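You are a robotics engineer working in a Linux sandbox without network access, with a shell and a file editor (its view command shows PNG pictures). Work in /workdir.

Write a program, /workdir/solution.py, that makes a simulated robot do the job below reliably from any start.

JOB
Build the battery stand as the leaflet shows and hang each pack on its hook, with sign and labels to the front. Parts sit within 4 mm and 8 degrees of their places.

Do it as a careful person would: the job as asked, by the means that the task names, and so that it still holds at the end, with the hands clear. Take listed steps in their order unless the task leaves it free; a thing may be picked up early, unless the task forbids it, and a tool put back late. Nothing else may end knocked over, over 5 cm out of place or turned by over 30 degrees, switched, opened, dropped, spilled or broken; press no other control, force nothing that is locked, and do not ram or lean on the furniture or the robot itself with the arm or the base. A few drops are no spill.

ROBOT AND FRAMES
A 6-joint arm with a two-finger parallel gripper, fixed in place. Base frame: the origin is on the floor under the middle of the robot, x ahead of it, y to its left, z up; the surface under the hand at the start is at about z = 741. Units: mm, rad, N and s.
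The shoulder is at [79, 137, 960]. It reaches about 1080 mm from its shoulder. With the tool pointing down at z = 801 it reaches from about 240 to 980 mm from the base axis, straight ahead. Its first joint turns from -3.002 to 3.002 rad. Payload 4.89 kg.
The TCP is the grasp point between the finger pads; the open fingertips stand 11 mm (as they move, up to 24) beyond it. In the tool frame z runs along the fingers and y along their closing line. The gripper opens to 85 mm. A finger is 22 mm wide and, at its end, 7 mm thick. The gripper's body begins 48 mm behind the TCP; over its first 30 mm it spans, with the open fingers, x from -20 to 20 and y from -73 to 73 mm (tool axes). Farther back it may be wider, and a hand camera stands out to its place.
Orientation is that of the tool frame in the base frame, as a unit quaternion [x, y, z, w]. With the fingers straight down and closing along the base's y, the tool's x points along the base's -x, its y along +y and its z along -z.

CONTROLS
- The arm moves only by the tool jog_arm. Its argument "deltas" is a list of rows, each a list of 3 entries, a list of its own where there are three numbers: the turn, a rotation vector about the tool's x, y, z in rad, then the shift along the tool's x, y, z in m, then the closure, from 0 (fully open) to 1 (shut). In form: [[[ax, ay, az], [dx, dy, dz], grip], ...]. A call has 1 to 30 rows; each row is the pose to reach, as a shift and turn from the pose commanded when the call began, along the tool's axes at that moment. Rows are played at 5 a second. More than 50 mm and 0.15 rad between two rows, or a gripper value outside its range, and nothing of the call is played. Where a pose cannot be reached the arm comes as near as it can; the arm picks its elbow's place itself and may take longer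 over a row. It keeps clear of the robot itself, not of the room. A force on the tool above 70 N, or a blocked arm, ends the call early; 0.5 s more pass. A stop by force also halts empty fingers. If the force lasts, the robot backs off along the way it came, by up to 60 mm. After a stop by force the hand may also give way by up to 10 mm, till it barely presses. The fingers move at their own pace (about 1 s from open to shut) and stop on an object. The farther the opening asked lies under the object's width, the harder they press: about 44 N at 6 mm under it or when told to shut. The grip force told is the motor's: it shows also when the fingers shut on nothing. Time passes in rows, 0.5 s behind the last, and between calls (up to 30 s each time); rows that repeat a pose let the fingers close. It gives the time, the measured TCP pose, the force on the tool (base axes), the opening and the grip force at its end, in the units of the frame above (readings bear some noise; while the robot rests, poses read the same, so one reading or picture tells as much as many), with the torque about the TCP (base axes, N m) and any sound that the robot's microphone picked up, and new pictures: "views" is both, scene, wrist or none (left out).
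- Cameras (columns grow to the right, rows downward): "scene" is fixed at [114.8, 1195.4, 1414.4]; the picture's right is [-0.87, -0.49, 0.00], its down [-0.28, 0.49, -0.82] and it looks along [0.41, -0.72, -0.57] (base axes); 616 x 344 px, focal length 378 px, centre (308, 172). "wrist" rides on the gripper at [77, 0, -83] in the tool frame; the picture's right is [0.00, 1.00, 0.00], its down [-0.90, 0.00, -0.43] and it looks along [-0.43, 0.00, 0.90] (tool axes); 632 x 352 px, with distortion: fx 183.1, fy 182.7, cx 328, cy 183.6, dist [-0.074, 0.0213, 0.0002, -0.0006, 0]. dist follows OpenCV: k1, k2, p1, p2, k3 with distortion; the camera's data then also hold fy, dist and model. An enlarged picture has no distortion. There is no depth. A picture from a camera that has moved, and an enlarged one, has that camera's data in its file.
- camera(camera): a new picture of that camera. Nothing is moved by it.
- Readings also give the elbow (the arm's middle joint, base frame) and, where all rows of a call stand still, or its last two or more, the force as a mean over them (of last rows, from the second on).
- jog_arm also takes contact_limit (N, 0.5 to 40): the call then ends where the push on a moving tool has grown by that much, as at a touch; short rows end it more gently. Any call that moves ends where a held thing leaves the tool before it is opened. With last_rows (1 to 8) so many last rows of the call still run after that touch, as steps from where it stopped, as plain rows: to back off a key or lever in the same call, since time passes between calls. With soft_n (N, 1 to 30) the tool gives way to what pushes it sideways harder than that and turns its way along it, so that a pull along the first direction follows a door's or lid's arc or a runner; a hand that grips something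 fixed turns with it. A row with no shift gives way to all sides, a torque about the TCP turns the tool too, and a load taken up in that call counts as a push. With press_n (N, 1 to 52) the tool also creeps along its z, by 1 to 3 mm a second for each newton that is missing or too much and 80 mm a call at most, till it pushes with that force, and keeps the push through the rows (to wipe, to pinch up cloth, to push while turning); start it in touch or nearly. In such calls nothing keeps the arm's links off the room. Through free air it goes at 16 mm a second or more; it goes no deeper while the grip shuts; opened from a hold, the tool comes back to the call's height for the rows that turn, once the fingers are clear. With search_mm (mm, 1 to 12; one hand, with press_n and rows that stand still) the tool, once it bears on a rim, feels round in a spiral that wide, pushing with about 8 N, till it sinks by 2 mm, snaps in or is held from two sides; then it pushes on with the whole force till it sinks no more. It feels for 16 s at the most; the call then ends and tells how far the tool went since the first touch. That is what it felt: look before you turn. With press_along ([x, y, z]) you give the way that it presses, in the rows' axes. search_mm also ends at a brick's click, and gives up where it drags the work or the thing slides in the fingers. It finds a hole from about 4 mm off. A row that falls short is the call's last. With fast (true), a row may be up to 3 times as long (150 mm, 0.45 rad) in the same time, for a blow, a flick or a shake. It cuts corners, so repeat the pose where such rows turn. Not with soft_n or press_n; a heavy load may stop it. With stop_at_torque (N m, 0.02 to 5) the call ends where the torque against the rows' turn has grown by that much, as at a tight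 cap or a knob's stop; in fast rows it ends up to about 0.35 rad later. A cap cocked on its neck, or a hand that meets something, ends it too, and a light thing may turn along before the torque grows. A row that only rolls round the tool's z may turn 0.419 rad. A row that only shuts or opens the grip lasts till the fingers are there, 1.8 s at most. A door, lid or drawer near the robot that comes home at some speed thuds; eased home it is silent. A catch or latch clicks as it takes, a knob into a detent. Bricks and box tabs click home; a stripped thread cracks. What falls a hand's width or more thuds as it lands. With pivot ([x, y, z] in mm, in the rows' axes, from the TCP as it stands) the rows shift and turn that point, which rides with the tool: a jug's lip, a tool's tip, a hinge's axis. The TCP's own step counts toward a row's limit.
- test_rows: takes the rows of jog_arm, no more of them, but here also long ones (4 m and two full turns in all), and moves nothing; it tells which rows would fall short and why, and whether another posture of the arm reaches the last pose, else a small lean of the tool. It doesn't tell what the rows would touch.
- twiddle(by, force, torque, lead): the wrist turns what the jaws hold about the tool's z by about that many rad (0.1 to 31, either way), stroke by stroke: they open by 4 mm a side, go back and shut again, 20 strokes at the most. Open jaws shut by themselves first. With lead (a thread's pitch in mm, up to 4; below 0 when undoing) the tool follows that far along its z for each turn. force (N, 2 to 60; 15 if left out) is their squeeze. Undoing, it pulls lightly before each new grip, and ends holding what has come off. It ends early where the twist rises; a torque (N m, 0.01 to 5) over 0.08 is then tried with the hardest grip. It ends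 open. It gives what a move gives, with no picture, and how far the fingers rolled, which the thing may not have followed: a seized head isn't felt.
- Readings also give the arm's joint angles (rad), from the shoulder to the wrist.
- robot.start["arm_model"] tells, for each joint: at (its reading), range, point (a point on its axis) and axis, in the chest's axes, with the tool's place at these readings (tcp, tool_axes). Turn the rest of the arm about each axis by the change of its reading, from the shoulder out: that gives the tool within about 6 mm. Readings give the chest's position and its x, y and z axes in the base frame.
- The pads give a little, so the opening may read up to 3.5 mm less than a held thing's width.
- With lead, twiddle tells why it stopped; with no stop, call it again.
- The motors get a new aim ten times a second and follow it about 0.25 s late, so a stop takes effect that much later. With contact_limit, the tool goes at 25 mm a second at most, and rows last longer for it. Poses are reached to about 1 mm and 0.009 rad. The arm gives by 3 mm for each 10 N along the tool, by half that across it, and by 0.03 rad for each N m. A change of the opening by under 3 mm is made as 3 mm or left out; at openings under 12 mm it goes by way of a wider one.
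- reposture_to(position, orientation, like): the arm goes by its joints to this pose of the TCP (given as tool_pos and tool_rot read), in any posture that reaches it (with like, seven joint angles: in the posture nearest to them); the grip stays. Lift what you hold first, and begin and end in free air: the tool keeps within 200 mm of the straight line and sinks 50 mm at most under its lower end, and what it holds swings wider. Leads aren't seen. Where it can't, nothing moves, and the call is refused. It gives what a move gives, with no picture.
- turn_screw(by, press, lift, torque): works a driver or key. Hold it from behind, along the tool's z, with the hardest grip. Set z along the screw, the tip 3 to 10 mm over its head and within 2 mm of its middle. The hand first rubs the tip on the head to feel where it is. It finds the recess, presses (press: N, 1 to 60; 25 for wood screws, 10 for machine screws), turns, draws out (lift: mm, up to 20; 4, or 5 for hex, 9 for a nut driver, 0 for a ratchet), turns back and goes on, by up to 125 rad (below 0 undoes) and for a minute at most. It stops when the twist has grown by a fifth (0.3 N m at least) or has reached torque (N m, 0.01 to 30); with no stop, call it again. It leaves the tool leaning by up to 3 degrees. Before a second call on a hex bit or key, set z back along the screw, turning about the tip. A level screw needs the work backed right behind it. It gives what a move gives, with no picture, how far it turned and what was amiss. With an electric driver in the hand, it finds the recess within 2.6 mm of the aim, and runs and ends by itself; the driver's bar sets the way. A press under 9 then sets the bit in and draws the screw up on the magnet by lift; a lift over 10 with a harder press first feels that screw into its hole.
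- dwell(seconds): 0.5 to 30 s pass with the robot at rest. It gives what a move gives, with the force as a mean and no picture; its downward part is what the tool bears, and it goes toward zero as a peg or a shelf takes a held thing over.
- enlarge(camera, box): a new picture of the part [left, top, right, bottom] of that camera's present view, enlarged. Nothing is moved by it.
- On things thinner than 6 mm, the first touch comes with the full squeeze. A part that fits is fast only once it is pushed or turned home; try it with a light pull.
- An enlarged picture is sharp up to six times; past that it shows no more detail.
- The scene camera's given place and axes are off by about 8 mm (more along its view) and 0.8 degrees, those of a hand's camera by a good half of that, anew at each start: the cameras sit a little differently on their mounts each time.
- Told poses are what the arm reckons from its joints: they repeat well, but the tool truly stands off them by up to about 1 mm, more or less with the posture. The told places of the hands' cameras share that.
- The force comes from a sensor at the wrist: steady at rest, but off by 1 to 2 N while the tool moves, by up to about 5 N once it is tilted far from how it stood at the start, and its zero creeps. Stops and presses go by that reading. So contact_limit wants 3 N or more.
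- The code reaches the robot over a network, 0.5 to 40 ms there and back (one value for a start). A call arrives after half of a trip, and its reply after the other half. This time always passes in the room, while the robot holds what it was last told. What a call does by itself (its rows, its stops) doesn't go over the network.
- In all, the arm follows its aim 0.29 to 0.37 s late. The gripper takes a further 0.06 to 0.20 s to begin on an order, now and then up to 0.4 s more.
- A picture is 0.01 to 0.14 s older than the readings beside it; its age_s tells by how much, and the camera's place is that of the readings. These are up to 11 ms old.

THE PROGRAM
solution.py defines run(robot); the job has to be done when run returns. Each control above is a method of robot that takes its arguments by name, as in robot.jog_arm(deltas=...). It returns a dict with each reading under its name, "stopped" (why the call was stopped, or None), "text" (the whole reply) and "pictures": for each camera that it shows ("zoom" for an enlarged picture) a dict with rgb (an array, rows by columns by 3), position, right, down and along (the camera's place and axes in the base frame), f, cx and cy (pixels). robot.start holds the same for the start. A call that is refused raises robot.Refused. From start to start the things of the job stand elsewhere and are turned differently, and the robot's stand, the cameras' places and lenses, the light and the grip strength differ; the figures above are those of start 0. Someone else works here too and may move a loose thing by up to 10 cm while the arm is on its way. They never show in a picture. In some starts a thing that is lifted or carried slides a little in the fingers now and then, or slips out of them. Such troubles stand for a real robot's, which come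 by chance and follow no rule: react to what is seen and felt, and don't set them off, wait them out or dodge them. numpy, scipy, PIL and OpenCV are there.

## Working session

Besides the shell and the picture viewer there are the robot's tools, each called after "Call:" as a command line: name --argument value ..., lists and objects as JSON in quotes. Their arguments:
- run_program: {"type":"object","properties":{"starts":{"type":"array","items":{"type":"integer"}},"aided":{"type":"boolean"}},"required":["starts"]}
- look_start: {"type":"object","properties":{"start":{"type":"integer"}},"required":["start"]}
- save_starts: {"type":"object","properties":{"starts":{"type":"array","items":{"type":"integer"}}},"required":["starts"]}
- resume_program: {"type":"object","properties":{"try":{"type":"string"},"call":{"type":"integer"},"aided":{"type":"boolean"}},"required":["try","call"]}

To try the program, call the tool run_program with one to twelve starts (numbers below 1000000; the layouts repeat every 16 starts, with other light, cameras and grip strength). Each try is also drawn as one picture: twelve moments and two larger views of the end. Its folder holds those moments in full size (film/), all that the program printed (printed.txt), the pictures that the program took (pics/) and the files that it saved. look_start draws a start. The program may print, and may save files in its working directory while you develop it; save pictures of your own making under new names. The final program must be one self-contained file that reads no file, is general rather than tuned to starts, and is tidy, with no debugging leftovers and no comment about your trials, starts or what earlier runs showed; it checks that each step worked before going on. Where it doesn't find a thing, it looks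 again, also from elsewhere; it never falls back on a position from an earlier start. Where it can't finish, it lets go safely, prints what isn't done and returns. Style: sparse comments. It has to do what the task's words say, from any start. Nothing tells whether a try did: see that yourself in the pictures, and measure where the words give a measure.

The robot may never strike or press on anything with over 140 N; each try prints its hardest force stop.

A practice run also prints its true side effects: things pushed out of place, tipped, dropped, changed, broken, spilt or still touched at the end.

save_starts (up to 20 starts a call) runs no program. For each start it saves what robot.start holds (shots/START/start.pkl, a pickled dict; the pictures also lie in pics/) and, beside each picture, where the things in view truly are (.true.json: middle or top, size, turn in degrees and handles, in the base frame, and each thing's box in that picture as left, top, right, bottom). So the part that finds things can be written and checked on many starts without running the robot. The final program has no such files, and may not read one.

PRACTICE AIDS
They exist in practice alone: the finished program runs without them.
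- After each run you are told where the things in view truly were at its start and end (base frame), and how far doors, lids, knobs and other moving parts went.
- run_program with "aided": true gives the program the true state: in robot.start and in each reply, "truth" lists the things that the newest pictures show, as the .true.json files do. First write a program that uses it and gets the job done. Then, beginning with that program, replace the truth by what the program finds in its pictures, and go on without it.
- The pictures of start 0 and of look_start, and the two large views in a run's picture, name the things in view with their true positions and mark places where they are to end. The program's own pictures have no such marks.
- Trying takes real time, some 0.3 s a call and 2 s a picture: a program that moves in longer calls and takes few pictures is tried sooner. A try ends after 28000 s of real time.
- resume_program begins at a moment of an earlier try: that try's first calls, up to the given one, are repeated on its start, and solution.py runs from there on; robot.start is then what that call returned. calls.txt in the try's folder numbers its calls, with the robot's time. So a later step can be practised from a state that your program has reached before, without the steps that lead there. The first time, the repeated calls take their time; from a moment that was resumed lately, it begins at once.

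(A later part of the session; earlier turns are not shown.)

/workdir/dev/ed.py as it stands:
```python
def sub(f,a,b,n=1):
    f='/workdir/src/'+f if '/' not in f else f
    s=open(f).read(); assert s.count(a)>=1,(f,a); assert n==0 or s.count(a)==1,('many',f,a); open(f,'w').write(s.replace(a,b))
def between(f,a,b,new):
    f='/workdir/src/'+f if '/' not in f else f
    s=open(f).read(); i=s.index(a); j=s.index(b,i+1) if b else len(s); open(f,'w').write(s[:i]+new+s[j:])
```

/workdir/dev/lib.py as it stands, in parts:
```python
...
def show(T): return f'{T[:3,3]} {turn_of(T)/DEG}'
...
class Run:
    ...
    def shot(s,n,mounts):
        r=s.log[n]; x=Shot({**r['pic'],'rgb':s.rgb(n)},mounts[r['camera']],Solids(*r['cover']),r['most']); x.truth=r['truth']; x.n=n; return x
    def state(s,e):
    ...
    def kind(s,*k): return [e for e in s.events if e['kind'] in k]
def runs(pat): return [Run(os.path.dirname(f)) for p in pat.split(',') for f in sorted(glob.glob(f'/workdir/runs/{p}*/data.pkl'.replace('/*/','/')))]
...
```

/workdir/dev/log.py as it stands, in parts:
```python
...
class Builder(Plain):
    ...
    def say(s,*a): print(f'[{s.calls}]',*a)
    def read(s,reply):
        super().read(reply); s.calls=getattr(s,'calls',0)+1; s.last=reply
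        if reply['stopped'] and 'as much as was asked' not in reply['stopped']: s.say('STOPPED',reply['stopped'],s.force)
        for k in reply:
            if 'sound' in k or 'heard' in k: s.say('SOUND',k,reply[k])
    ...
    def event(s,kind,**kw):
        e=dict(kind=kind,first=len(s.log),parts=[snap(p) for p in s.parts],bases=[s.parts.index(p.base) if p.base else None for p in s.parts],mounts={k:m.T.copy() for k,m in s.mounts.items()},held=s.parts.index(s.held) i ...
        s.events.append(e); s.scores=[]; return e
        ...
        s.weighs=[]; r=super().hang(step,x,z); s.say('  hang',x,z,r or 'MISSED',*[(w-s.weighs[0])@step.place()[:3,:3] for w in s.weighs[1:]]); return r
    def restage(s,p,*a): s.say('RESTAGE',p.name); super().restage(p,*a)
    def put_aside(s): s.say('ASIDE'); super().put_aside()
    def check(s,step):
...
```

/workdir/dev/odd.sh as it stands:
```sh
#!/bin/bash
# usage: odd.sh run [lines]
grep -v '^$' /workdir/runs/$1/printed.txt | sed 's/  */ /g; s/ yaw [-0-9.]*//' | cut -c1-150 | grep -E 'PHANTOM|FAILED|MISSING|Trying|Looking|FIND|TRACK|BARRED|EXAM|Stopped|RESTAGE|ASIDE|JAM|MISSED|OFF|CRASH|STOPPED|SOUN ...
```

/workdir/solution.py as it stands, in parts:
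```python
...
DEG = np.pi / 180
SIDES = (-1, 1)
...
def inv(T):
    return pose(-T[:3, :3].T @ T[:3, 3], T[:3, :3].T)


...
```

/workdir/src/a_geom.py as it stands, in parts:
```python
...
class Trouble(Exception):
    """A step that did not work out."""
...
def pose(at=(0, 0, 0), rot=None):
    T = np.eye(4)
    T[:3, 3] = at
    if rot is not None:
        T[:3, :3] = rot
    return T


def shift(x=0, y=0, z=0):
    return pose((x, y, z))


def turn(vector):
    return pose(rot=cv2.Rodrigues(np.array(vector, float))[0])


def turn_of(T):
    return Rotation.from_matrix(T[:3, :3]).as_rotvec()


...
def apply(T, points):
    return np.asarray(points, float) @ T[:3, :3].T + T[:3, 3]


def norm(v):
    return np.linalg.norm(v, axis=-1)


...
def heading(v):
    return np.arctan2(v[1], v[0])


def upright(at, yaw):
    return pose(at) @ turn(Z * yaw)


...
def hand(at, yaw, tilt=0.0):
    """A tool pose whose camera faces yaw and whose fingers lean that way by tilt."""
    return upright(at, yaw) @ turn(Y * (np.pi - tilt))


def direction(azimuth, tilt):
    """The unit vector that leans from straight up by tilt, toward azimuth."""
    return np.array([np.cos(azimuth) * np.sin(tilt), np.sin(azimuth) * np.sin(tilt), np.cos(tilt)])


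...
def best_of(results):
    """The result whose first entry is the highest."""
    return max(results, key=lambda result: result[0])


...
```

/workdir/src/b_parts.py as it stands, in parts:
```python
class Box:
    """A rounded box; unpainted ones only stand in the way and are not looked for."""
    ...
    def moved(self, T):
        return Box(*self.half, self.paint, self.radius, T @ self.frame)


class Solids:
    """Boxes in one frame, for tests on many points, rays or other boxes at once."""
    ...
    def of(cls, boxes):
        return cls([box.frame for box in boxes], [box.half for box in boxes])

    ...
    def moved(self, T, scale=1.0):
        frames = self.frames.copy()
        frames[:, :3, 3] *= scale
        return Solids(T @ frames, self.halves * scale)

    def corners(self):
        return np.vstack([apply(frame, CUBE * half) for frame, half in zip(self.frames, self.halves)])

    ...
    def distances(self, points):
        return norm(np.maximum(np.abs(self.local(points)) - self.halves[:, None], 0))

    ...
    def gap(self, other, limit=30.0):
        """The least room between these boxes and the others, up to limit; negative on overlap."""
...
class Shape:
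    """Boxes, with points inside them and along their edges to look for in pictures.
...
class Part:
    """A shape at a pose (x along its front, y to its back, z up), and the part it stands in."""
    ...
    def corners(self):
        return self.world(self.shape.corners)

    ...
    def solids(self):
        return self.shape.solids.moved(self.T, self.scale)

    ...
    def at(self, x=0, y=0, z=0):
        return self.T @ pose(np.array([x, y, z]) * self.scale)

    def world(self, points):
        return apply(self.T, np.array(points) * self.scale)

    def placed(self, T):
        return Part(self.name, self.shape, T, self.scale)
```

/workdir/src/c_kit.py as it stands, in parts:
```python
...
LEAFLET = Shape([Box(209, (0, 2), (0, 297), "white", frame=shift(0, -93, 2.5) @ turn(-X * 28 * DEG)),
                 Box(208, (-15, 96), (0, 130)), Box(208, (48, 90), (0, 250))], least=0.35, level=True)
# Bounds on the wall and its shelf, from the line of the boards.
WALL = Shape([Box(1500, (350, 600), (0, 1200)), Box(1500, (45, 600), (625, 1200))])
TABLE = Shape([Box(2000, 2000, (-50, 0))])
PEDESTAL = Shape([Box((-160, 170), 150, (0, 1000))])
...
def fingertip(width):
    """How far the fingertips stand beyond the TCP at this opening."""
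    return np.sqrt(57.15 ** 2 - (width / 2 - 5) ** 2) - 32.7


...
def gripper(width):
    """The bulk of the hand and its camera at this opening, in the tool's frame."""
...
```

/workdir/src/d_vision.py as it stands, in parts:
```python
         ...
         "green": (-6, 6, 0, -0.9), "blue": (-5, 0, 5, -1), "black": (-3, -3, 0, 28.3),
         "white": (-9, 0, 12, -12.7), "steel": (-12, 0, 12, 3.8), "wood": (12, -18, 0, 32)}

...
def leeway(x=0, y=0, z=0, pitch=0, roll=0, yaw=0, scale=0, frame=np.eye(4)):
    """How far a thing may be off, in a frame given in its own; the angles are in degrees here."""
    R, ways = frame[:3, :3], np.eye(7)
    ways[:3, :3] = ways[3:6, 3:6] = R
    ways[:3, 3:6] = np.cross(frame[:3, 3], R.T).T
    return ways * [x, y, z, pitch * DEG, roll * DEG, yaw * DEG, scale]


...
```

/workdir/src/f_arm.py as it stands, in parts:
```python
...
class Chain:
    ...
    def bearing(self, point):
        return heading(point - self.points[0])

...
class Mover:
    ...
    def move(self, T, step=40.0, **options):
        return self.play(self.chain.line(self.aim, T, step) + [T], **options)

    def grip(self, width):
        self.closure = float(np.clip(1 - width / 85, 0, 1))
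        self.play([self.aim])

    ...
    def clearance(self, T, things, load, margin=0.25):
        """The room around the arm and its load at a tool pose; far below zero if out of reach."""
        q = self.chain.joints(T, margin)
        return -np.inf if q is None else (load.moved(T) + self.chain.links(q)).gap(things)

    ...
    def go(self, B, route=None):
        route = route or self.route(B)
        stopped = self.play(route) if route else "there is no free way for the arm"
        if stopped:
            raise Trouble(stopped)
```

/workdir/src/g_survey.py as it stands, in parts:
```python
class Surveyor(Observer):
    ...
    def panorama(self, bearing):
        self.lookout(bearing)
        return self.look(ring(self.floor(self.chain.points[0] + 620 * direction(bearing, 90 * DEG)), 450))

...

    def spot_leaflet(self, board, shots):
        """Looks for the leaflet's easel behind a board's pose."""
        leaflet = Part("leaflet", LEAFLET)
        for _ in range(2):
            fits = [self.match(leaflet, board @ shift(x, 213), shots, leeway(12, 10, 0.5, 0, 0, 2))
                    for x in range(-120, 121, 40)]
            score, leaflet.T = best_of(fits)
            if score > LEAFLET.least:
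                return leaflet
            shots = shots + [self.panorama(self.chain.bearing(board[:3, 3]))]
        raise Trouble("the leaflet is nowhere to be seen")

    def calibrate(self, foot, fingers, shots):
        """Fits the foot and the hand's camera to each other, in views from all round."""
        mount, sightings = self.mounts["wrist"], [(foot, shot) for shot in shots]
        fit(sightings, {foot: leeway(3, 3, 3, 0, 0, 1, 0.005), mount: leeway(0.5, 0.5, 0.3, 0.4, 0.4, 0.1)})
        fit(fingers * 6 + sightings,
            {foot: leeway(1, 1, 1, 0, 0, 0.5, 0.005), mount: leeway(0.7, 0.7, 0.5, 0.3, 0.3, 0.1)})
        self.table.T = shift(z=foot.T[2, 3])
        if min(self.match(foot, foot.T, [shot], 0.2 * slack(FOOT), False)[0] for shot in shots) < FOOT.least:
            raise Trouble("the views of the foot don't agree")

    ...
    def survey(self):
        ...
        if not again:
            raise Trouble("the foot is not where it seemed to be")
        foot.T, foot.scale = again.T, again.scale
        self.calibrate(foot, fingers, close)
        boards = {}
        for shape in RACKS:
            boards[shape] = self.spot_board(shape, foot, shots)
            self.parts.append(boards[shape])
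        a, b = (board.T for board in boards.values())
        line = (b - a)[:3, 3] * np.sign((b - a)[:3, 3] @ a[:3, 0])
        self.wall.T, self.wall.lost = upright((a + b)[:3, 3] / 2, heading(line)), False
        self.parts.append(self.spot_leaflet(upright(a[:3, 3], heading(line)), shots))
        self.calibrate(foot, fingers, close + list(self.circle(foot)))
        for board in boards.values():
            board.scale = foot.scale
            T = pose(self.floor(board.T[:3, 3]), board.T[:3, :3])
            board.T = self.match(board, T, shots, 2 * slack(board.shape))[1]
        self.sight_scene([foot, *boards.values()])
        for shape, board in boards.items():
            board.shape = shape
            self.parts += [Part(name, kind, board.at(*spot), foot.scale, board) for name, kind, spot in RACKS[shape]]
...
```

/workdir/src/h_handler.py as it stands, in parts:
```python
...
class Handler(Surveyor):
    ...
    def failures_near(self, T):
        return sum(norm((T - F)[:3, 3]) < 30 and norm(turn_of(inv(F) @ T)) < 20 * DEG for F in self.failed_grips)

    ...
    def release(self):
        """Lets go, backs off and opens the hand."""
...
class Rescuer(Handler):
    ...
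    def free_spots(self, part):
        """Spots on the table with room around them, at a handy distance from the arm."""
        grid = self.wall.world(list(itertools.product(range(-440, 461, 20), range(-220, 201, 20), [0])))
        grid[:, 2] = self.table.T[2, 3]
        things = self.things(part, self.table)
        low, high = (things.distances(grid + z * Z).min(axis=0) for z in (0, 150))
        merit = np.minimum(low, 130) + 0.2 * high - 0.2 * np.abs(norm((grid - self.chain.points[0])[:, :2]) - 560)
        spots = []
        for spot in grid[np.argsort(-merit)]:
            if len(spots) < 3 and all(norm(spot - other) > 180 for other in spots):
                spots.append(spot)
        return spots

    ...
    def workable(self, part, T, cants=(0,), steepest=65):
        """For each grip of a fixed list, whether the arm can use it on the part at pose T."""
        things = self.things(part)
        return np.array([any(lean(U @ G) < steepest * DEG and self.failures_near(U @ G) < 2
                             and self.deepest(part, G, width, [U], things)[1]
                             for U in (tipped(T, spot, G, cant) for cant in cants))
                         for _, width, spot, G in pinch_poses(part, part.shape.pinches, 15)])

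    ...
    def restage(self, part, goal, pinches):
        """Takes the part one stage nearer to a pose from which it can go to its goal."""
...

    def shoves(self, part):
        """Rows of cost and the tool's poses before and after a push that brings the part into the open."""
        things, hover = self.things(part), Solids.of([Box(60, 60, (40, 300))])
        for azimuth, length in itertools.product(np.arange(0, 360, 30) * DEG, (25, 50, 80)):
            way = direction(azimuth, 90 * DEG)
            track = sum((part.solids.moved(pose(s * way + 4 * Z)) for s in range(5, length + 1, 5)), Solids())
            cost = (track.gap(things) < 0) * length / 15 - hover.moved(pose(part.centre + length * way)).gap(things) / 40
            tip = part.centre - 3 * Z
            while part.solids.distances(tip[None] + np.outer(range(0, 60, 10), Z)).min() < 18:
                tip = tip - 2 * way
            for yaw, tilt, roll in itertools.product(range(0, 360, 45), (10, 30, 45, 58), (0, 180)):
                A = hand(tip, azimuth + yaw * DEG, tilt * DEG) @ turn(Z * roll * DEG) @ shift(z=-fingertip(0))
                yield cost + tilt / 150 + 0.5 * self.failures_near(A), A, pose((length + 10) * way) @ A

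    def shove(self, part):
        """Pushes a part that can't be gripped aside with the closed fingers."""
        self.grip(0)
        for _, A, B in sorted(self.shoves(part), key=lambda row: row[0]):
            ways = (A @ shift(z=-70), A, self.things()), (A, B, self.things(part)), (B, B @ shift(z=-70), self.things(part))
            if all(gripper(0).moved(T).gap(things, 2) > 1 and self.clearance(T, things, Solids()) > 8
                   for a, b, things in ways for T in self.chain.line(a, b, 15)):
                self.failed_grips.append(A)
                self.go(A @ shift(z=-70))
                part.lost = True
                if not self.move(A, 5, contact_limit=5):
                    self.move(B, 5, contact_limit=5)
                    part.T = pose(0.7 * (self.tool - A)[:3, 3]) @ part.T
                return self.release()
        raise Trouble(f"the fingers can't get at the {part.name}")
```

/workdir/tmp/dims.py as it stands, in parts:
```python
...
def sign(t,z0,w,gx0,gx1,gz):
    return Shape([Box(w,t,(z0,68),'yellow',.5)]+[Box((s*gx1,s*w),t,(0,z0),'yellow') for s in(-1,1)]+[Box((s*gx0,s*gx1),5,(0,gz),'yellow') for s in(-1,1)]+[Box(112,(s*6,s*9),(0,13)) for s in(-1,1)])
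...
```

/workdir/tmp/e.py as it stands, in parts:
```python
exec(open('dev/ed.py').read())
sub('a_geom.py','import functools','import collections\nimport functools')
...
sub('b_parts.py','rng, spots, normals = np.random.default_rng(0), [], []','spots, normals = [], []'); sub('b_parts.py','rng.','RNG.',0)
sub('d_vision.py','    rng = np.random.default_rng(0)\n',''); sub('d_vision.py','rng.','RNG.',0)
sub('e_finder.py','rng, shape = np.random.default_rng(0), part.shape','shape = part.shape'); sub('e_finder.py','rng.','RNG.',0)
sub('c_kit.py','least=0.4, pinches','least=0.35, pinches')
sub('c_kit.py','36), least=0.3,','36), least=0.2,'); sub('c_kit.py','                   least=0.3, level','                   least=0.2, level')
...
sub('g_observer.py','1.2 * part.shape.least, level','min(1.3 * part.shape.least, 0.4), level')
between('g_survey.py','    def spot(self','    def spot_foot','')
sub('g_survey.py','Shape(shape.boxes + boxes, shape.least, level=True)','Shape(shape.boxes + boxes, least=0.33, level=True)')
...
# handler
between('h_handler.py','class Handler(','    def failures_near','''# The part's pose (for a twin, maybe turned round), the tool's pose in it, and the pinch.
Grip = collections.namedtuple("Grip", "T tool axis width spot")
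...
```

View /workdir/tmp/a.png

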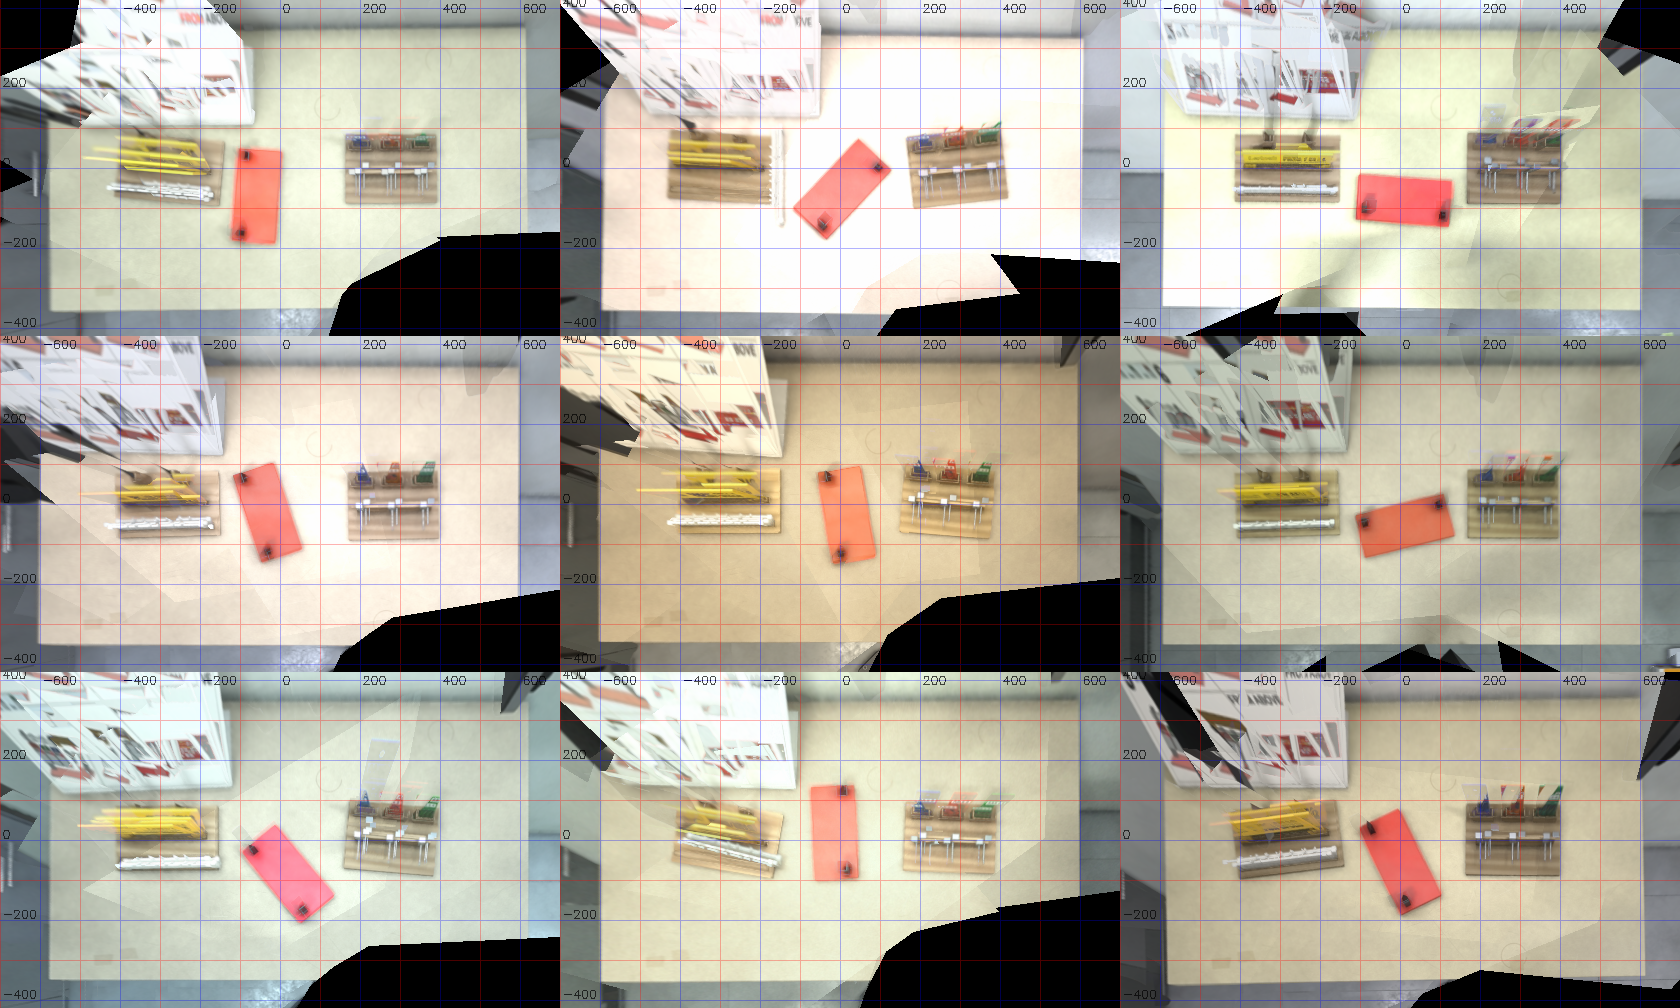

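```bash
cd /workdir && export OMP_NUM_THREADS=1 && python3 - <<'E'
exec(open('dev/ed.py').read())
between('c_kit.py','# Bounds on the wall','TABLE = Shape','''# The table's outline, and bounds on the wall and its shelf, from the middle of the table.
TABLE_TOP = Shape([], least=0.25, outlines=[line for s in SIDES for line in (
    ((-600, 350 * s, 0), (600, 350 * s, 0), s * Y, "beige"), ((600 * s, -350, 0), (600 * s, 350, 0), s * X, "beige"))])
WALL = Shape([Box(1500, (345, 600), (0, 1200)), Box(1500, (45, 600), (625, 1200))])
''')
sub('d_vision.py','''"wood": (12, -18, 0, 32)}''','''"wood": (12, -18, 0, 32),
         "beige": (10, 0, -8, -11)}''')
between('g_survey.py','        a, b = (board.T for board in boards.values())','        self.calibrate(foot, fingers, close + list','''        self.sight_table(*(board.T for board in boards.values()), shots)
        self.parts.append(self.spot_leaflet(shots))
''')
between('g_survey.py','    def spot_leaflet','    def calibrate','''    def sight_table(self, a, b, shots):
        """Places the wall by the table's outline, which is looked for around the poses of the two boards."""
        line = (b - a)[:3, 3] * np.sign((b - a)[:3, 3] @ a[:3, 0])
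        guess = upright((a + b)[:3, 3] / 2, heading(line))
        top = Part("table top", TABLE_TOP)
        score, T = best_of(self.match(top, guess @ shift(x, y), shots, leeway(15, 15, 0, 0, 0, 3))
                           for x, y in itertools.product((-40, 0, 40), repeat=2))
        self.wall.T, self.wall.lost = T if score > TABLE_TOP.least else guess, False

    def spot_leaflet(self, shots):
        """Looks for the leaflet's easel along the back of the table."""
        leaflet = Part("leaflet", LEAFLET)
        for side in (-1, 1, 0):
            fits = [self.match(leaflet, self.wall.at(x, 218), shots, leeway(12, 10, 0.5, 0, 0, 2))
                    for x in range(-440, 441, 40)]
            score, leaflet.T = best_of(fits)
            if score > LEAFLET.least:
                return leaflet
            shots = shots + [self.panorama(self.chain.bearing(self.wall.world((300 * side, 0, 0))))]
        raise Trouble("the leaflet is nowhere to be seen")

''')
between('h_handler.py','        grid = self.wall.world(','        things = self.things(part, self.table)\n        low','''        x, y = np.array([600, 350]) - 90 - 0.4 * part.shape.size.max()
        grid = self.wall.world(list(itertools.product(np.linspace(-x, x, 41), np.linspace(-y, y - 50, 21), [0])))
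        grid[:, 2] = self.table.T[2, 3]
''')
between('h_handler.py','    def shoves(self',None,'''    def shoves(self, part):
        """Rows of cost and the tool's poses before and after a push that may make the part easier to grip."""
        things, overhead = self.things(part), Solids.of([Box(60, 60, (40, 300))])
        length = np.eye(3)[part.shape.size.argmax()] * part.shape.size
        for azimuth, far in itertools.product(np.arange(0, 360, 30) * DEG, (25, 50, 80)):
            way = direction(azimuth, 90 * DEG)
            end = part.placed(pose(far * way) @ part.T)
            blocked = sum(part.solids.moved(pose(s * way + 4 * Z)).gap(things) < 0 for s in range(5, far + 1, 5))
            cost = blocked - np.log(1 + self.workable(part, end.T).sum()) - overhead.moved(pose(end.centre)).gap(things) / 40
            for share in (0, -0.3, 0.3):
                tip = part.world(part.shape.centre + share * length)
                while part.solids.distances(tip + np.outer(range(0, 60, 10), Z)).min() < 18:
                    tip = tip - 2 * way
                for yaw, tilt, roll in itertools.product(range(0, 360, 45), (10, 30, 45, 58), (0, 180)):
                    A = hand(tip, azimuth + yaw * DEG, tilt * DEG) @ turn(Z * roll * DEG) @ shift(z=-fingertip(0))
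                    A = shift(z=part.solids.corners()[:, 2].min() + 2 - gripper(0).moved(A).corners()[:, 2].min()) @ A
                    yield cost + abs(share) + tilt / 150 + self.failures_near(A), A, pose((far + 10) * way) @ A

    def shove(self, part):
        """Pushes a part that can't be gripped aside with the closed fingers."""
        before, after, back = self.things(), self.things(part), shift(z=-70)
        self.grip(0)
        for _, A, B in sorted(self.shoves(part), key=lambda row: row[0]):
            if all(gripper(0).moved(T).gap(things, 2) > 1 and self.clearance(T, things, Solids()) > 8
                   for a, b, things in ((A, B, after), (A @ back, A, before), (B, B @ back, after))
                   for T in np.linspace(a, b, 6)):
                self.failed_grips.append(A)
                self.go(A @ back)
                part.lost = True
                if not self.move(A, 5, contact_limit=5):
                    self.move(B, 5, contact_limit=5)
                    part.T = pose(0.7 * (self.tool - A)[:3, 3]) @ part.T
                return self.release()
        raise Trouble(f"the fingers can't get at the {part.name}")
''')
sub('/workdir/dev/log.py',"    def put_aside(s)","""    def shove(s,p): s.say('SHOVE',p.name); super().shove(p)
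    def seat(s,p): s.say('  closed',s.width); return super().seat(p)
    def sight_table(s,*a): s.event('table'); super().sight_table(*a); s.say('table',show(s.wall.T),'%.2f'%max(v for _,v in s.scores))
    def put_aside(s)""")
sub('/workdir/dev/log.py',"s.say('RESTAGE',p.name); super().restage(p,*a)","s.event('restage',index=s.parts.index(p)); s.say('RESTAGE',p.name,p.T[2,:3],apply(inv(s.wall.T),p.centre)); super().restage(p,*a); s.say('  LEFT',p.T[2,:3],apply(inv(s.wall.T),p.centre))")
E
sed -i "s/'PHANTOM|/'PHANTOM|SHOVE|DROP|LEFT|/" dev/odd.sh
cat > /tmp/t7.py <<'E'
exec(open('/workdir/dev/lib.py').read())
rng=np.random.default_rng(0)
for R in runs('020_,021_'):
    e=R.kind('measure')[0]; B=R.state(e); W=B.wall.T
    B.mounts['wrist'].T=R.kind('spot')[-1]['mounts']['wrist']
    shots=[B.shot(n) for n in range(R.kind('spot')[-1]['first']) if R.log[n]['camera']=='wrist'][-6::2]
    a,b=[p.T for p in B.parts if p.name in('fb','hb')]; L=[p for p in B.parts if p.name=='leaflet'][0]
    B.parts=[p for p in B.parts if p.name in('table','wall','fb','hb','foot')]
    m=B.match; sc=[]
    def match(*a,**k): r=m(*a,**k); sc.append(r[0]); return r
    B.match=match; t=time.time()
    B.sight_table(a,b,shots); W1=B.wall.T; s1=sorted(sc); sc.clear()
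    B.sight_table(pose(80*direction(rng.uniform(0,7),np.pi/2))@a,b,shots); s2=max(sc); sc.clear()
    l=B.spot_leaflet(shots)
    print(R.name,'%.2f %.2f %.2f'%(s1[-1],s1[0],s2),(inv(W)@W1)[:2,3].round(),(inv(W1)@B.wall.T)[:2,3].round(),'%.1f'%(turn_of(inv(W1)@B.wall.T)[2]/DEG),'leaf',np.sort(sc)[[-1,-4]],(inv(W1)@l.T)[:2,3].round(),round(norm(l.centre-L.centre)),'%.0fs'%(time.time()-t))
E
python3 /tmp/t7.py
```

```text
020/0 0.64 0.42 0.64 [15.  0.] [ 0. -0.] 0.0 leaf [0.7  0.52] [-292.  207.] 2 1s
020/1 0.74 0.50 0.74 [-3.  0.] [-0. -0.] -0.0 leaf [0.66 0.37] [-350.  219.] 2 1s
020/11 0.65 0.38 0.64 [22. 12.] [  1. -14.] -0.3 leaf [0.84 0.58] [-354.  204.] 4 1s
020/13 0.66 0.64 0.65 [37. -1.] [-15.   0.] -0.0 leaf [0.77 0.64] [-353.  226.] 7 0s
020/2 0.79 0.78 0.79 [-39. -14.] [93. -0.] -0.0 leaf [0.74 0.59] [-228.  234.] 2 0s
020/27 0.41 0.30 0.41 [38.  0.] [-14.   1.] -0.3 leaf [0.91 0.78] [-370.  219.] 6 0s
020/3 0.63 0.63 0.63 [8. 2.] [-0. -0.] 0.0 leaf [0.76 0.45] [-331.  218.] 4 1s
020/5 0.48 0.32 0.49 [13. -1.] [0. 0.] 0.0 leaf [0.77 0.53] [-241.  211.] 1 1s
020/6 0.65 0.42 0.65 [7. 1.] [-0.  0.] 0.0 leaf [0.75 0.45] [-343.  231.] 0 1s
020/7 0.63 0.43 0.63 [-7.  0.] [-0. -0.] -0.0 leaf [0.68 0.39] [-346.  225.] 1 1s
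020/8 0.43 0.40 0.43 [ 6. -7.] [2. 6.] -1.0 leaf [0.73 0.48] [-346.  226.] 2 1s
020/9 0.72 0.42 0.72 [5. 1.] [ 0. -0.] -0.0 leaf [0.65 0.35] [-348.  221.] 2 1s
021/46 0.30 0.00 0.24 [13. 43.] [-1. -3.] -9.7 leaf [0.63 0.39] [-419.  284.] 155 0s
021/47 0.63 0.42 0.63 [15. -0.] [-0. -0.] -0.0 leaf [0.7  0.58] [-290.  219.] 1 1s
021/48 0.98 0.36 0.98 [21. -4.] [ -0. -26.] 0.1 leaf [0.82 0.6 ] [-294.  205.] 10 0s
021/49 0.60 0.49 0.60 [-3.  6.] [-0.  0.] -0.0 leaf [0.8  0.73] [-464.  214.] 114 0s
021/50 0.80 0.45 0.80 [  6. -18.] [-0.  0.] -0.1 leaf [0.75 0.45] [-267.  237.] 3 0s
021/51 0.66 0.65 0.66 [-1. -0.] [-50.   0.] 0.0 leaf [0.73 0.16] [-320.  219.] 6 1sTraceback (most recent call last):
  File "/tmp/t7.py", line 14, in <module>
    l=B.spot_leaflet(shots)
  File "/workdir/src/g_survey.py", line 66, in spot_leaflet
    raise Trouble("the leaflet is nowhere to be seen")
Trouble: the leaflet is nowhere to be seen
```

```bash
cd /workdir && wc -l src/*.py dev/*.py && cat src/g_survey.py && echo ------- && cat keep/src020/g_survey.py
```

```text
   106 src/a_geom.py
   158 src/b_parts.py
    94 src/c_kit.py
   224 src/d_vision.py
   138 src/e_finder.py
   232 src/f_arm.py
   227 src/g_observer.py
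   140 src/g_survey.py
   290 src/h_handler.py
   209 src/i_builder.py
    36 dev/base0.py
    37 dev/collect.py
    40 dev/collect2.py
    62 dev/collect3.py
     6 dev/ed.py
   103 dev/lib.py
    99 dev/log.py
    16 dev/mont.py
    19 dev/phantom.py
   195 dev/proto.py
   213 dev/survey.py
    12 dev/t_alike.py
    29 dev/t_col.py
    12 dev/t_conf.py
    11 dev/t_ex1.py
    16 dev/t_exam.py
    21 dev/t_exam2.py
    18 dev/t_find.py
     9 dev/t_leaf.py
    16 dev/t_pres.py
     9 dev/t_pres2.py
     9 dev/t_pres3.py
    36 dev/t_regauge.py
    21 dev/t_rescue.py
    14 dev/t_rescue2.py
    14 dev/t_spot.py
    23 dev/t_survey.py
    13 dev/tab.py
    13 dev/tile.py
  2940 total


class Surveyor(Observer):
    """Finds the foot, the boards and the cameras' true poses before the work begins."""

    def lookout(self, bearing):
        at = np.r_[self.chain.points[0, :2], TABLE_HEIGHT + 335] + 475 * direction(bearing, 90 * DEG)
        self.go(self.raised(hand(at, bearing, 10 * DEG), at[2]))

    def panorama(self, bearing):
        self.lookout(bearing)
        return self.look(ring(self.floor(self.chain.points[0] + 620 * direction(bearing, 90 * DEG)), 450))

    def sight_fingers(self):
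        """Sets the hand's camera by how it sees the open fingers."""
        fingers, mount = Part("fingers", OPEN_FINGERS, self.tool), self.mounts["wrist"]
        points = OPEN_FINGERS.points
        groups = [points] + [points[s * points[:, 1] > 30] for s in SIDES]
        sightings = [(fingers, self.look(fingers.world(group), margin=16)) for group in groups]
        fits = []
        for y, z in itertools.product((-4, 4), range(-12, 13, 6)):
            mount.T = shift(0, y, z)
            fit(sightings[:1], {mount: leeway(4, 3, 3, 0.5, 0.5, 0.5)})
            fits.append((fit(sightings, {mount: leeway(1, 1, 1, 0.3, 0.3, 0.3)}), mount.T))
        mount.T = best_of(fits)[1]
        return sightings

    def spot_foot(self):
        first = self.chain.bearing(self.tool[:3, 3])
        for bearing in (first, 0, 0.6, -0.6, 1.2, -1.2):
            shot = self.panorama(bearing)
            foot = self.spot(Part("foot", FOOT, scale=0.96), FOOT, [shot], self.floor(self.tool[:3, 3]), 700, 14)
            if foot:
                return foot
        raise Trouble("the foot is nowhere to be seen")

    def spot_board(self, shape, foot, shots):
        boxes = [box.moved(pose(spot)) for _, kind, spot in RACKS[shape] for box in kind.boxes]
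        looks = Shape(shape.boxes + boxes, least=0.33, level=True)
        for offsets in ((), (-50, 50), (-15, 15)):
            shots += [self.panorama(self.chain.bearing(foot.centre) + offset * DEG) for offset in offsets]
            board = self.spot(Part("board", shape, scale=foot.scale), looks, shots, foot.T[:3, 3], 550, 2)
            if board:
                return board
        raise Trouble("a parts board is nowhere to be seen")

    def sight_table(self, a, b, shots):
        """Places the wall by the table's outline, which is looked for around the poses of the two boards."""
        line = (b - a)[:3, 3] * np.sign((b - a)[:3, 3] @ a[:3, 0])
        guess = upright((a + b)[:3, 3] / 2, heading(line))
        top = Part("table top", TABLE_TOP)
        score, T = best_of(self.match(top, guess @ shift(x, y), shots, leeway(15, 15, 0, 0, 0, 3))
                           for x, y in itertools.product((-40, 0, 40), repeat=2))
        self.wall.T, self.wall.lost = T if score > TABLE_TOP.least else guess, False

    def spot_leaflet(self, shots):
        """Looks for the leaflet's easel along the back of the table."""
        leaflet = Part("leaflet", LEAFLET)
        for side in (-1, 1, 0):
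            fits = [self.match(leaflet, self.wall.at(x, 218), shots, leeway(12, 10, 0.5, 0, 0, 2))
                    for x in range(-440, 441, 40)]
            score, leaflet.T = best_of(fits)
            if score > LEAFLET.least:
                return leaflet
            shots = shots + [self.panorama(self.chain.bearing(self.wall.world((300 * side, 0, 0))))]
        raise Trouble("the leaflet is nowhere to be seen")

    def calibrate(self, foot, fingers, shots):
        """Fits the foot and the hand's camera to each other, in views from all round."""
        mount, sightings = self.mounts["wrist"], [(foot, shot) for shot in shots]
        fit(sightings, {foot: leeway(3, 3, 3, 0, 0, 1, 0.005), mount: leeway(0.5, 0.5, 0.3, 0.4, 0.4, 0.1)})
        fit(fingers * 6 + sightings,
            {foot: leeway(1, 1, 1, 0, 0, 0.5, 0.005), mount: leeway(0.7, 0.7, 0.5, 0.3, 0.3, 0.1)})
        self.table.T = shift(z=foot.T[2, 3])
        if min(self.match(foot, foot.T, [shot], 0.2 * slack(FOOT), False)[0] for shot in shots) < FOOT.least:
            raise Trouble("the views of the foot don't agree")

    def circle(self, foot):
        """Pictures of the foot with the hand turned three ways."""
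        bearing = self.chain.bearing(foot.centre)
        for yaw, tilt in ((-85, 5), (0, 30), (85, 5)):
            poses = (hand(foot.centre, bearing + share * yaw * DEG, tilt * DEG)
                     @ pose(-CAMERA[:3, 3] - distance * direction(np.pi, 10 * DEG))
                     for share in (1, 0.7, 0.4) for distance in (300, 350, 400))
            things, load = self.things(), self.load()
            self.go(next((T for T in poses if self.clearance(T, things, load) > 25), self.aim))
            yield self.look(foot.corners, margin=20)

    def survey(self):
        """Returns the foot; the other parts go into the model where their boards should hold them."""
        self.parts = [part for part in self.parts if part.shape in (TABLE, PEDESTAL, WALL)]
        self.lookout(self.chain.bearing(self.tool[:3, 3]))
        fingers = self.sight_fingers()
        foot = self.spot_foot()
        self.parts.append(foot)
        shots, close = [], []
        for offset in (-28, 0, 28):
            shots.append(self.panorama(self.chain.bearing(foot.centre) + offset * DEG))
            close.append(self.look(foot.corners, margin=45))
        again = self.spot(foot, FOOT, close, self.floor(foot.centre), 150, 14)
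        if not again:
            raise Trouble("the foot is not where it seemed to be")
        foot.T, foot.scale = again.T, again.scale
        self.calibrate(foot, fingers, close)
        boards = {}
        for shape in RACKS:
            boards[shape] = self.spot_board(shape, foot, shots)
            self.parts.append(boards[shape])
        self.sight_table(*(board.T for board in boards.values()), shots)
        self.parts.append(self.spot_leaflet(shots))
        self.calibrate(foot, fingers, close + list(self.circle(foot)))
        for board in boards.values():
            board.scale = foot.scale
            T = pose(self.floor(board.T[:3, 3]), board.T[:3, :3])
            board.T = self.match(board, T, shots, 2 * slack(board.shape))[1]
        self.sight_scene([foot, *boards.values()])
        for shape, board in boards.items():
            board.shape = shape
            self.parts += [Part(name, kind, board.at(*spot), foot.scale, board) for name, kind, spot in RACKS[shape]]
        self.sort_packs(shots)
        return foot

    def sight_scene(self, parts):
        """Sets the fixed camera by how it sees these parts."""
        mount = self.mounts["scene"]
        wide = self.look(np.vstack([part.corners for part in parts]), "scene", 50)
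        fit([(part, wide) for part in parts], {mount: leeway(6, 6, 12, 0.7, 0.7, 0.7)})
        fit([(part, self.look(part.corners, "scene", 20)) for part in parts], {mount: leeway(2, 2, 4, 0.1, 0.1, 0.2)})

    def sort_packs(self, shots):
        """Tells by their colours which pack stands in which pocket."""
        packs = [part for part in self.parts if part.shape in PACKS.values()]

        def likeness(pack, T):
            seen = [colours(pack.placed(T), Box(18, (-1.5, -1.5), (25, 88)), shot, Solids()) for shot in shots]
            return sum(np.median(tint(rgb, pack.shape.paints[0])) for rgb in seen if rgb is not None)

        order = max(itertools.permutations(pack.T for pack in packs), key=lambda poses: sum(map(likeness, packs, poses)))
        for pack, T in zip(packs, order):
            pack.T = T
-------


class Surveyor(Observer):
    """Finds the foot, the boards and the cameras' true poses before the work begins."""

    def lookout(self, bearing):
        self.go(hand(np.r_[self.chain.points[0, :2], 1110] + 490 * direction(bearing, 90 * DEG), bearing, 10 * DEG))

    def panorama(self, bearing):
        self.lookout(bearing)
        return self.look(ring(self.floor(self.chain.points[0] + 620 * direction(bearing, 90 * DEG)), 450))

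    def sight_fingers(self):
        """Sets the hand's camera by how it sees the open fingers."""
        fingers, mount = Part("fingers", OPEN_FINGERS, self.tool), self.mounts["wrist"]
        points = OPEN_FINGERS.points
        groups = [points] + [points[s * points[:, 1] > 30] for s in SIDES]
        sightings = [(fingers, self.look(fingers.world(group), margin=16)) for group in groups]
        fits = []
        for y, z in itertools.product((-4, 4), range(-12, 13, 6)):
            mount.T = shift(0, y, z)
            fit(sightings[:1], {mount: leeway(4, 3, 3, 0.5, 0.5, 0.5)})
            fits.append((fit(sightings, {mount: leeway(1, 1, 1, 0.3, 0.3, 0.3)}), mount.T))
        mount.T = best_of(fits)[1]
        return sightings

    def spot_foot(self):
        first = self.chain.bearing(self.tool[:3, 3])
        for bearing in (first, 0, 0.6, -0.6, 1.2, -1.2):
            shot = self.panorama(bearing)
            foot = self.spot(Part("foot", FOOT, scale=0.96), FOOT, [shot], self.floor(self.tool[:3, 3]), 700, 14)
            if foot:
                return foot
        raise Trouble("the foot is nowhere to be seen")

    def spot_board(self, shape, foot, shots):
        boxes = [box.moved(pose(spot)) for _, kind, spot in RACKS[shape] for box in kind.boxes]
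        looks = Shape(shape.boxes + boxes, least=0.33, level=True)
        for offsets in ((), (-50, 50), (-15, 15)):
            shots += [self.panorama(self.chain.bearing(foot.centre) + offset * DEG) for offset in offsets]
            board = self.spot(Part("board", shape, scale=foot.scale), looks, shots, foot.T[:3, 3], 550, 2)
            if board:
                return board
        raise Trouble("a parts board is nowhere to be seen")

    def spot_leaflet(self, board, shots):
        """Looks for the leaflet's easel behind a board's pose."""
        leaflet = Part("leaflet", LEAFLET)
        for _ in range(2):
            fits = [self.match(leaflet, board @ shift(x, 213), shots, leeway(12, 10, 0.5, 0, 0, 2))
                    for x in range(-120, 121, 40)]
            score, leaflet.T = best_of(fits)
            if score > LEAFLET.least:
                return leaflet
            shots = shots + [self.panorama(self.chain.bearing(board[:3, 3]))]
        raise Trouble("the leaflet is nowhere to be seen")

    def calibrate(self, foot, fingers, shots):
        """Fits the foot and the hand's camera to each other, in views from all round."""
        mount, sightings = self.mounts["wrist"], [(foot, shot) for shot in shots]
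        fit(sightings, {foot: leeway(3, 3, 3, 0, 0, 1, 0.005), mount: leeway(0.5, 0.5, 0.3, 0.4, 0.4, 0.1)})
        fit(fingers * 6 + sightings,
            {foot: leeway(1, 1, 1, 0, 0, 0.5, 0.005), mount: leeway(0.7, 0.7, 0.5, 0.3, 0.3, 0.1)})
        self.table.T = shift(z=foot.T[2, 3])
        if min(self.match(foot, foot.T, [shot], 0.2 * slack(FOOT), False)[0] for shot in shots) < FOOT.least:
            raise Trouble("the views of the foot don't agree")

    def circle(self, foot):
        """Pictures of the foot with the hand turned three ways."""
        bearing = self.chain.bearing(foot.centre)
        for yaw, tilt in ((-85, 5), (0, 30), (85, 5)):
            poses = (hand(foot.centre, bearing + share * yaw * DEG, tilt * DEG)
                     @ pose(-CAMERA[:3, 3] - distance * direction(np.pi, 10 * DEG))
                     for share in (1, 0.7, 0.4) for distance in (300, 350, 400))
            things, load = self.things(), self.load()
            self.go(next((T for T in poses if self.clearance(T, things, load) > 25), self.aim))
            yield self.look(foot.corners, margin=20)

    def survey(self):
        """Returns the foot; the other parts go into the model where their boards should hold them."""
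        self.parts = [part for part in self.parts if part.shape in (TABLE, PEDESTAL)]
        self.lookout(self.chain.bearing(self.tool[:3, 3]))
        fingers = self.sight_fingers()
        foot = self.spot_foot()
        self.parts.append(foot)
        shots, close = [], []
        for offset in (-28, 0, 28):
            shots.append(self.panorama(self.chain.bearing(foot.centre) + offset * DEG))
            close.append(self.look(foot.corners, margin=45))
        again = self.spot(foot, FOOT, close, self.floor(foot.centre), 150, 14)
        if not again:
            raise Trouble("the foot is not where it seemed to be")
        foot.T, foot.scale = again.T, again.scale
        self.calibrate(foot, fingers, close)
        boards = {}
        for shape in RACKS:
            boards[shape] = self.spot_board(shape, foot, shots)
            self.parts.append(boards[shape])
        a, b = (board.T for board in boards.values())
        line = (b - a)[:3, 3] * np.sign((b - a)[:3, 3] @ a[:3, 0])
        self.parts.append(Part("wall", WALL, upright((a + b)[:3, 3] / 2, heading(line))))
        self.parts.append(self.spot_leaflet(upright(a[:3, 3], heading(line)), shots))
        self.calibrate(foot, fingers, close + list(self.circle(foot)))
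        for board in boards.values():
            board.scale = foot.scale
            T = pose(self.floor(board.T[:3, 3]), board.T[:3, :3])
            board.T = self.match(board, T, shots, 2 * slack(board.shape))[1]
        self.sight_scene([foot, *boards.values()])
        for shape, board in boards.items():
            board.shape = shape
            self.parts += [Part(name, kind, board.at(*spot), foot.scale, board) for name, kind, spot in RACKS[shape]]
        self.sort_packs(shots)
        return foot

    def sight_scene(self, parts):
        """Sets the fixed camera by how it sees these parts."""
        mount = self.mounts["scene"]
        wide = self.look(np.vstack([part.corners for part in parts]), "scene", 50)
        fit([(part, wide) for part in parts], {mount: leeway(6, 6, 12, 0.7, 0.7, 0.7)})
        fit([(part, self.look(part.corners, "scene", 20)) for part in parts], {mount: leeway(2, 2, 4, 0.1, 0.1, 0.2)})

    def sort_packs(self, shots):
        """Tells by their colours which pack stands in which pocket."""
        packs = [part for part in self.parts if part.shape in PACKS.values()]

        def likeness(pack, T):
            seen = [colours(pack.placed(T), Box(18, (-1.5, -1.5), (25, 88)), shot, Solids()) for shot in shots]
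            return sum(np.median(tint(rgb, pack.shape.paints[0])) for rgb in seen if rgb is not None)

        order = max(itertools.permutations(pack.T for pack in packs), key=lambda poses: sum(map(likeness, packs, poses)))
        for pack, T in zip(packs, order):
            pack.T = T
```

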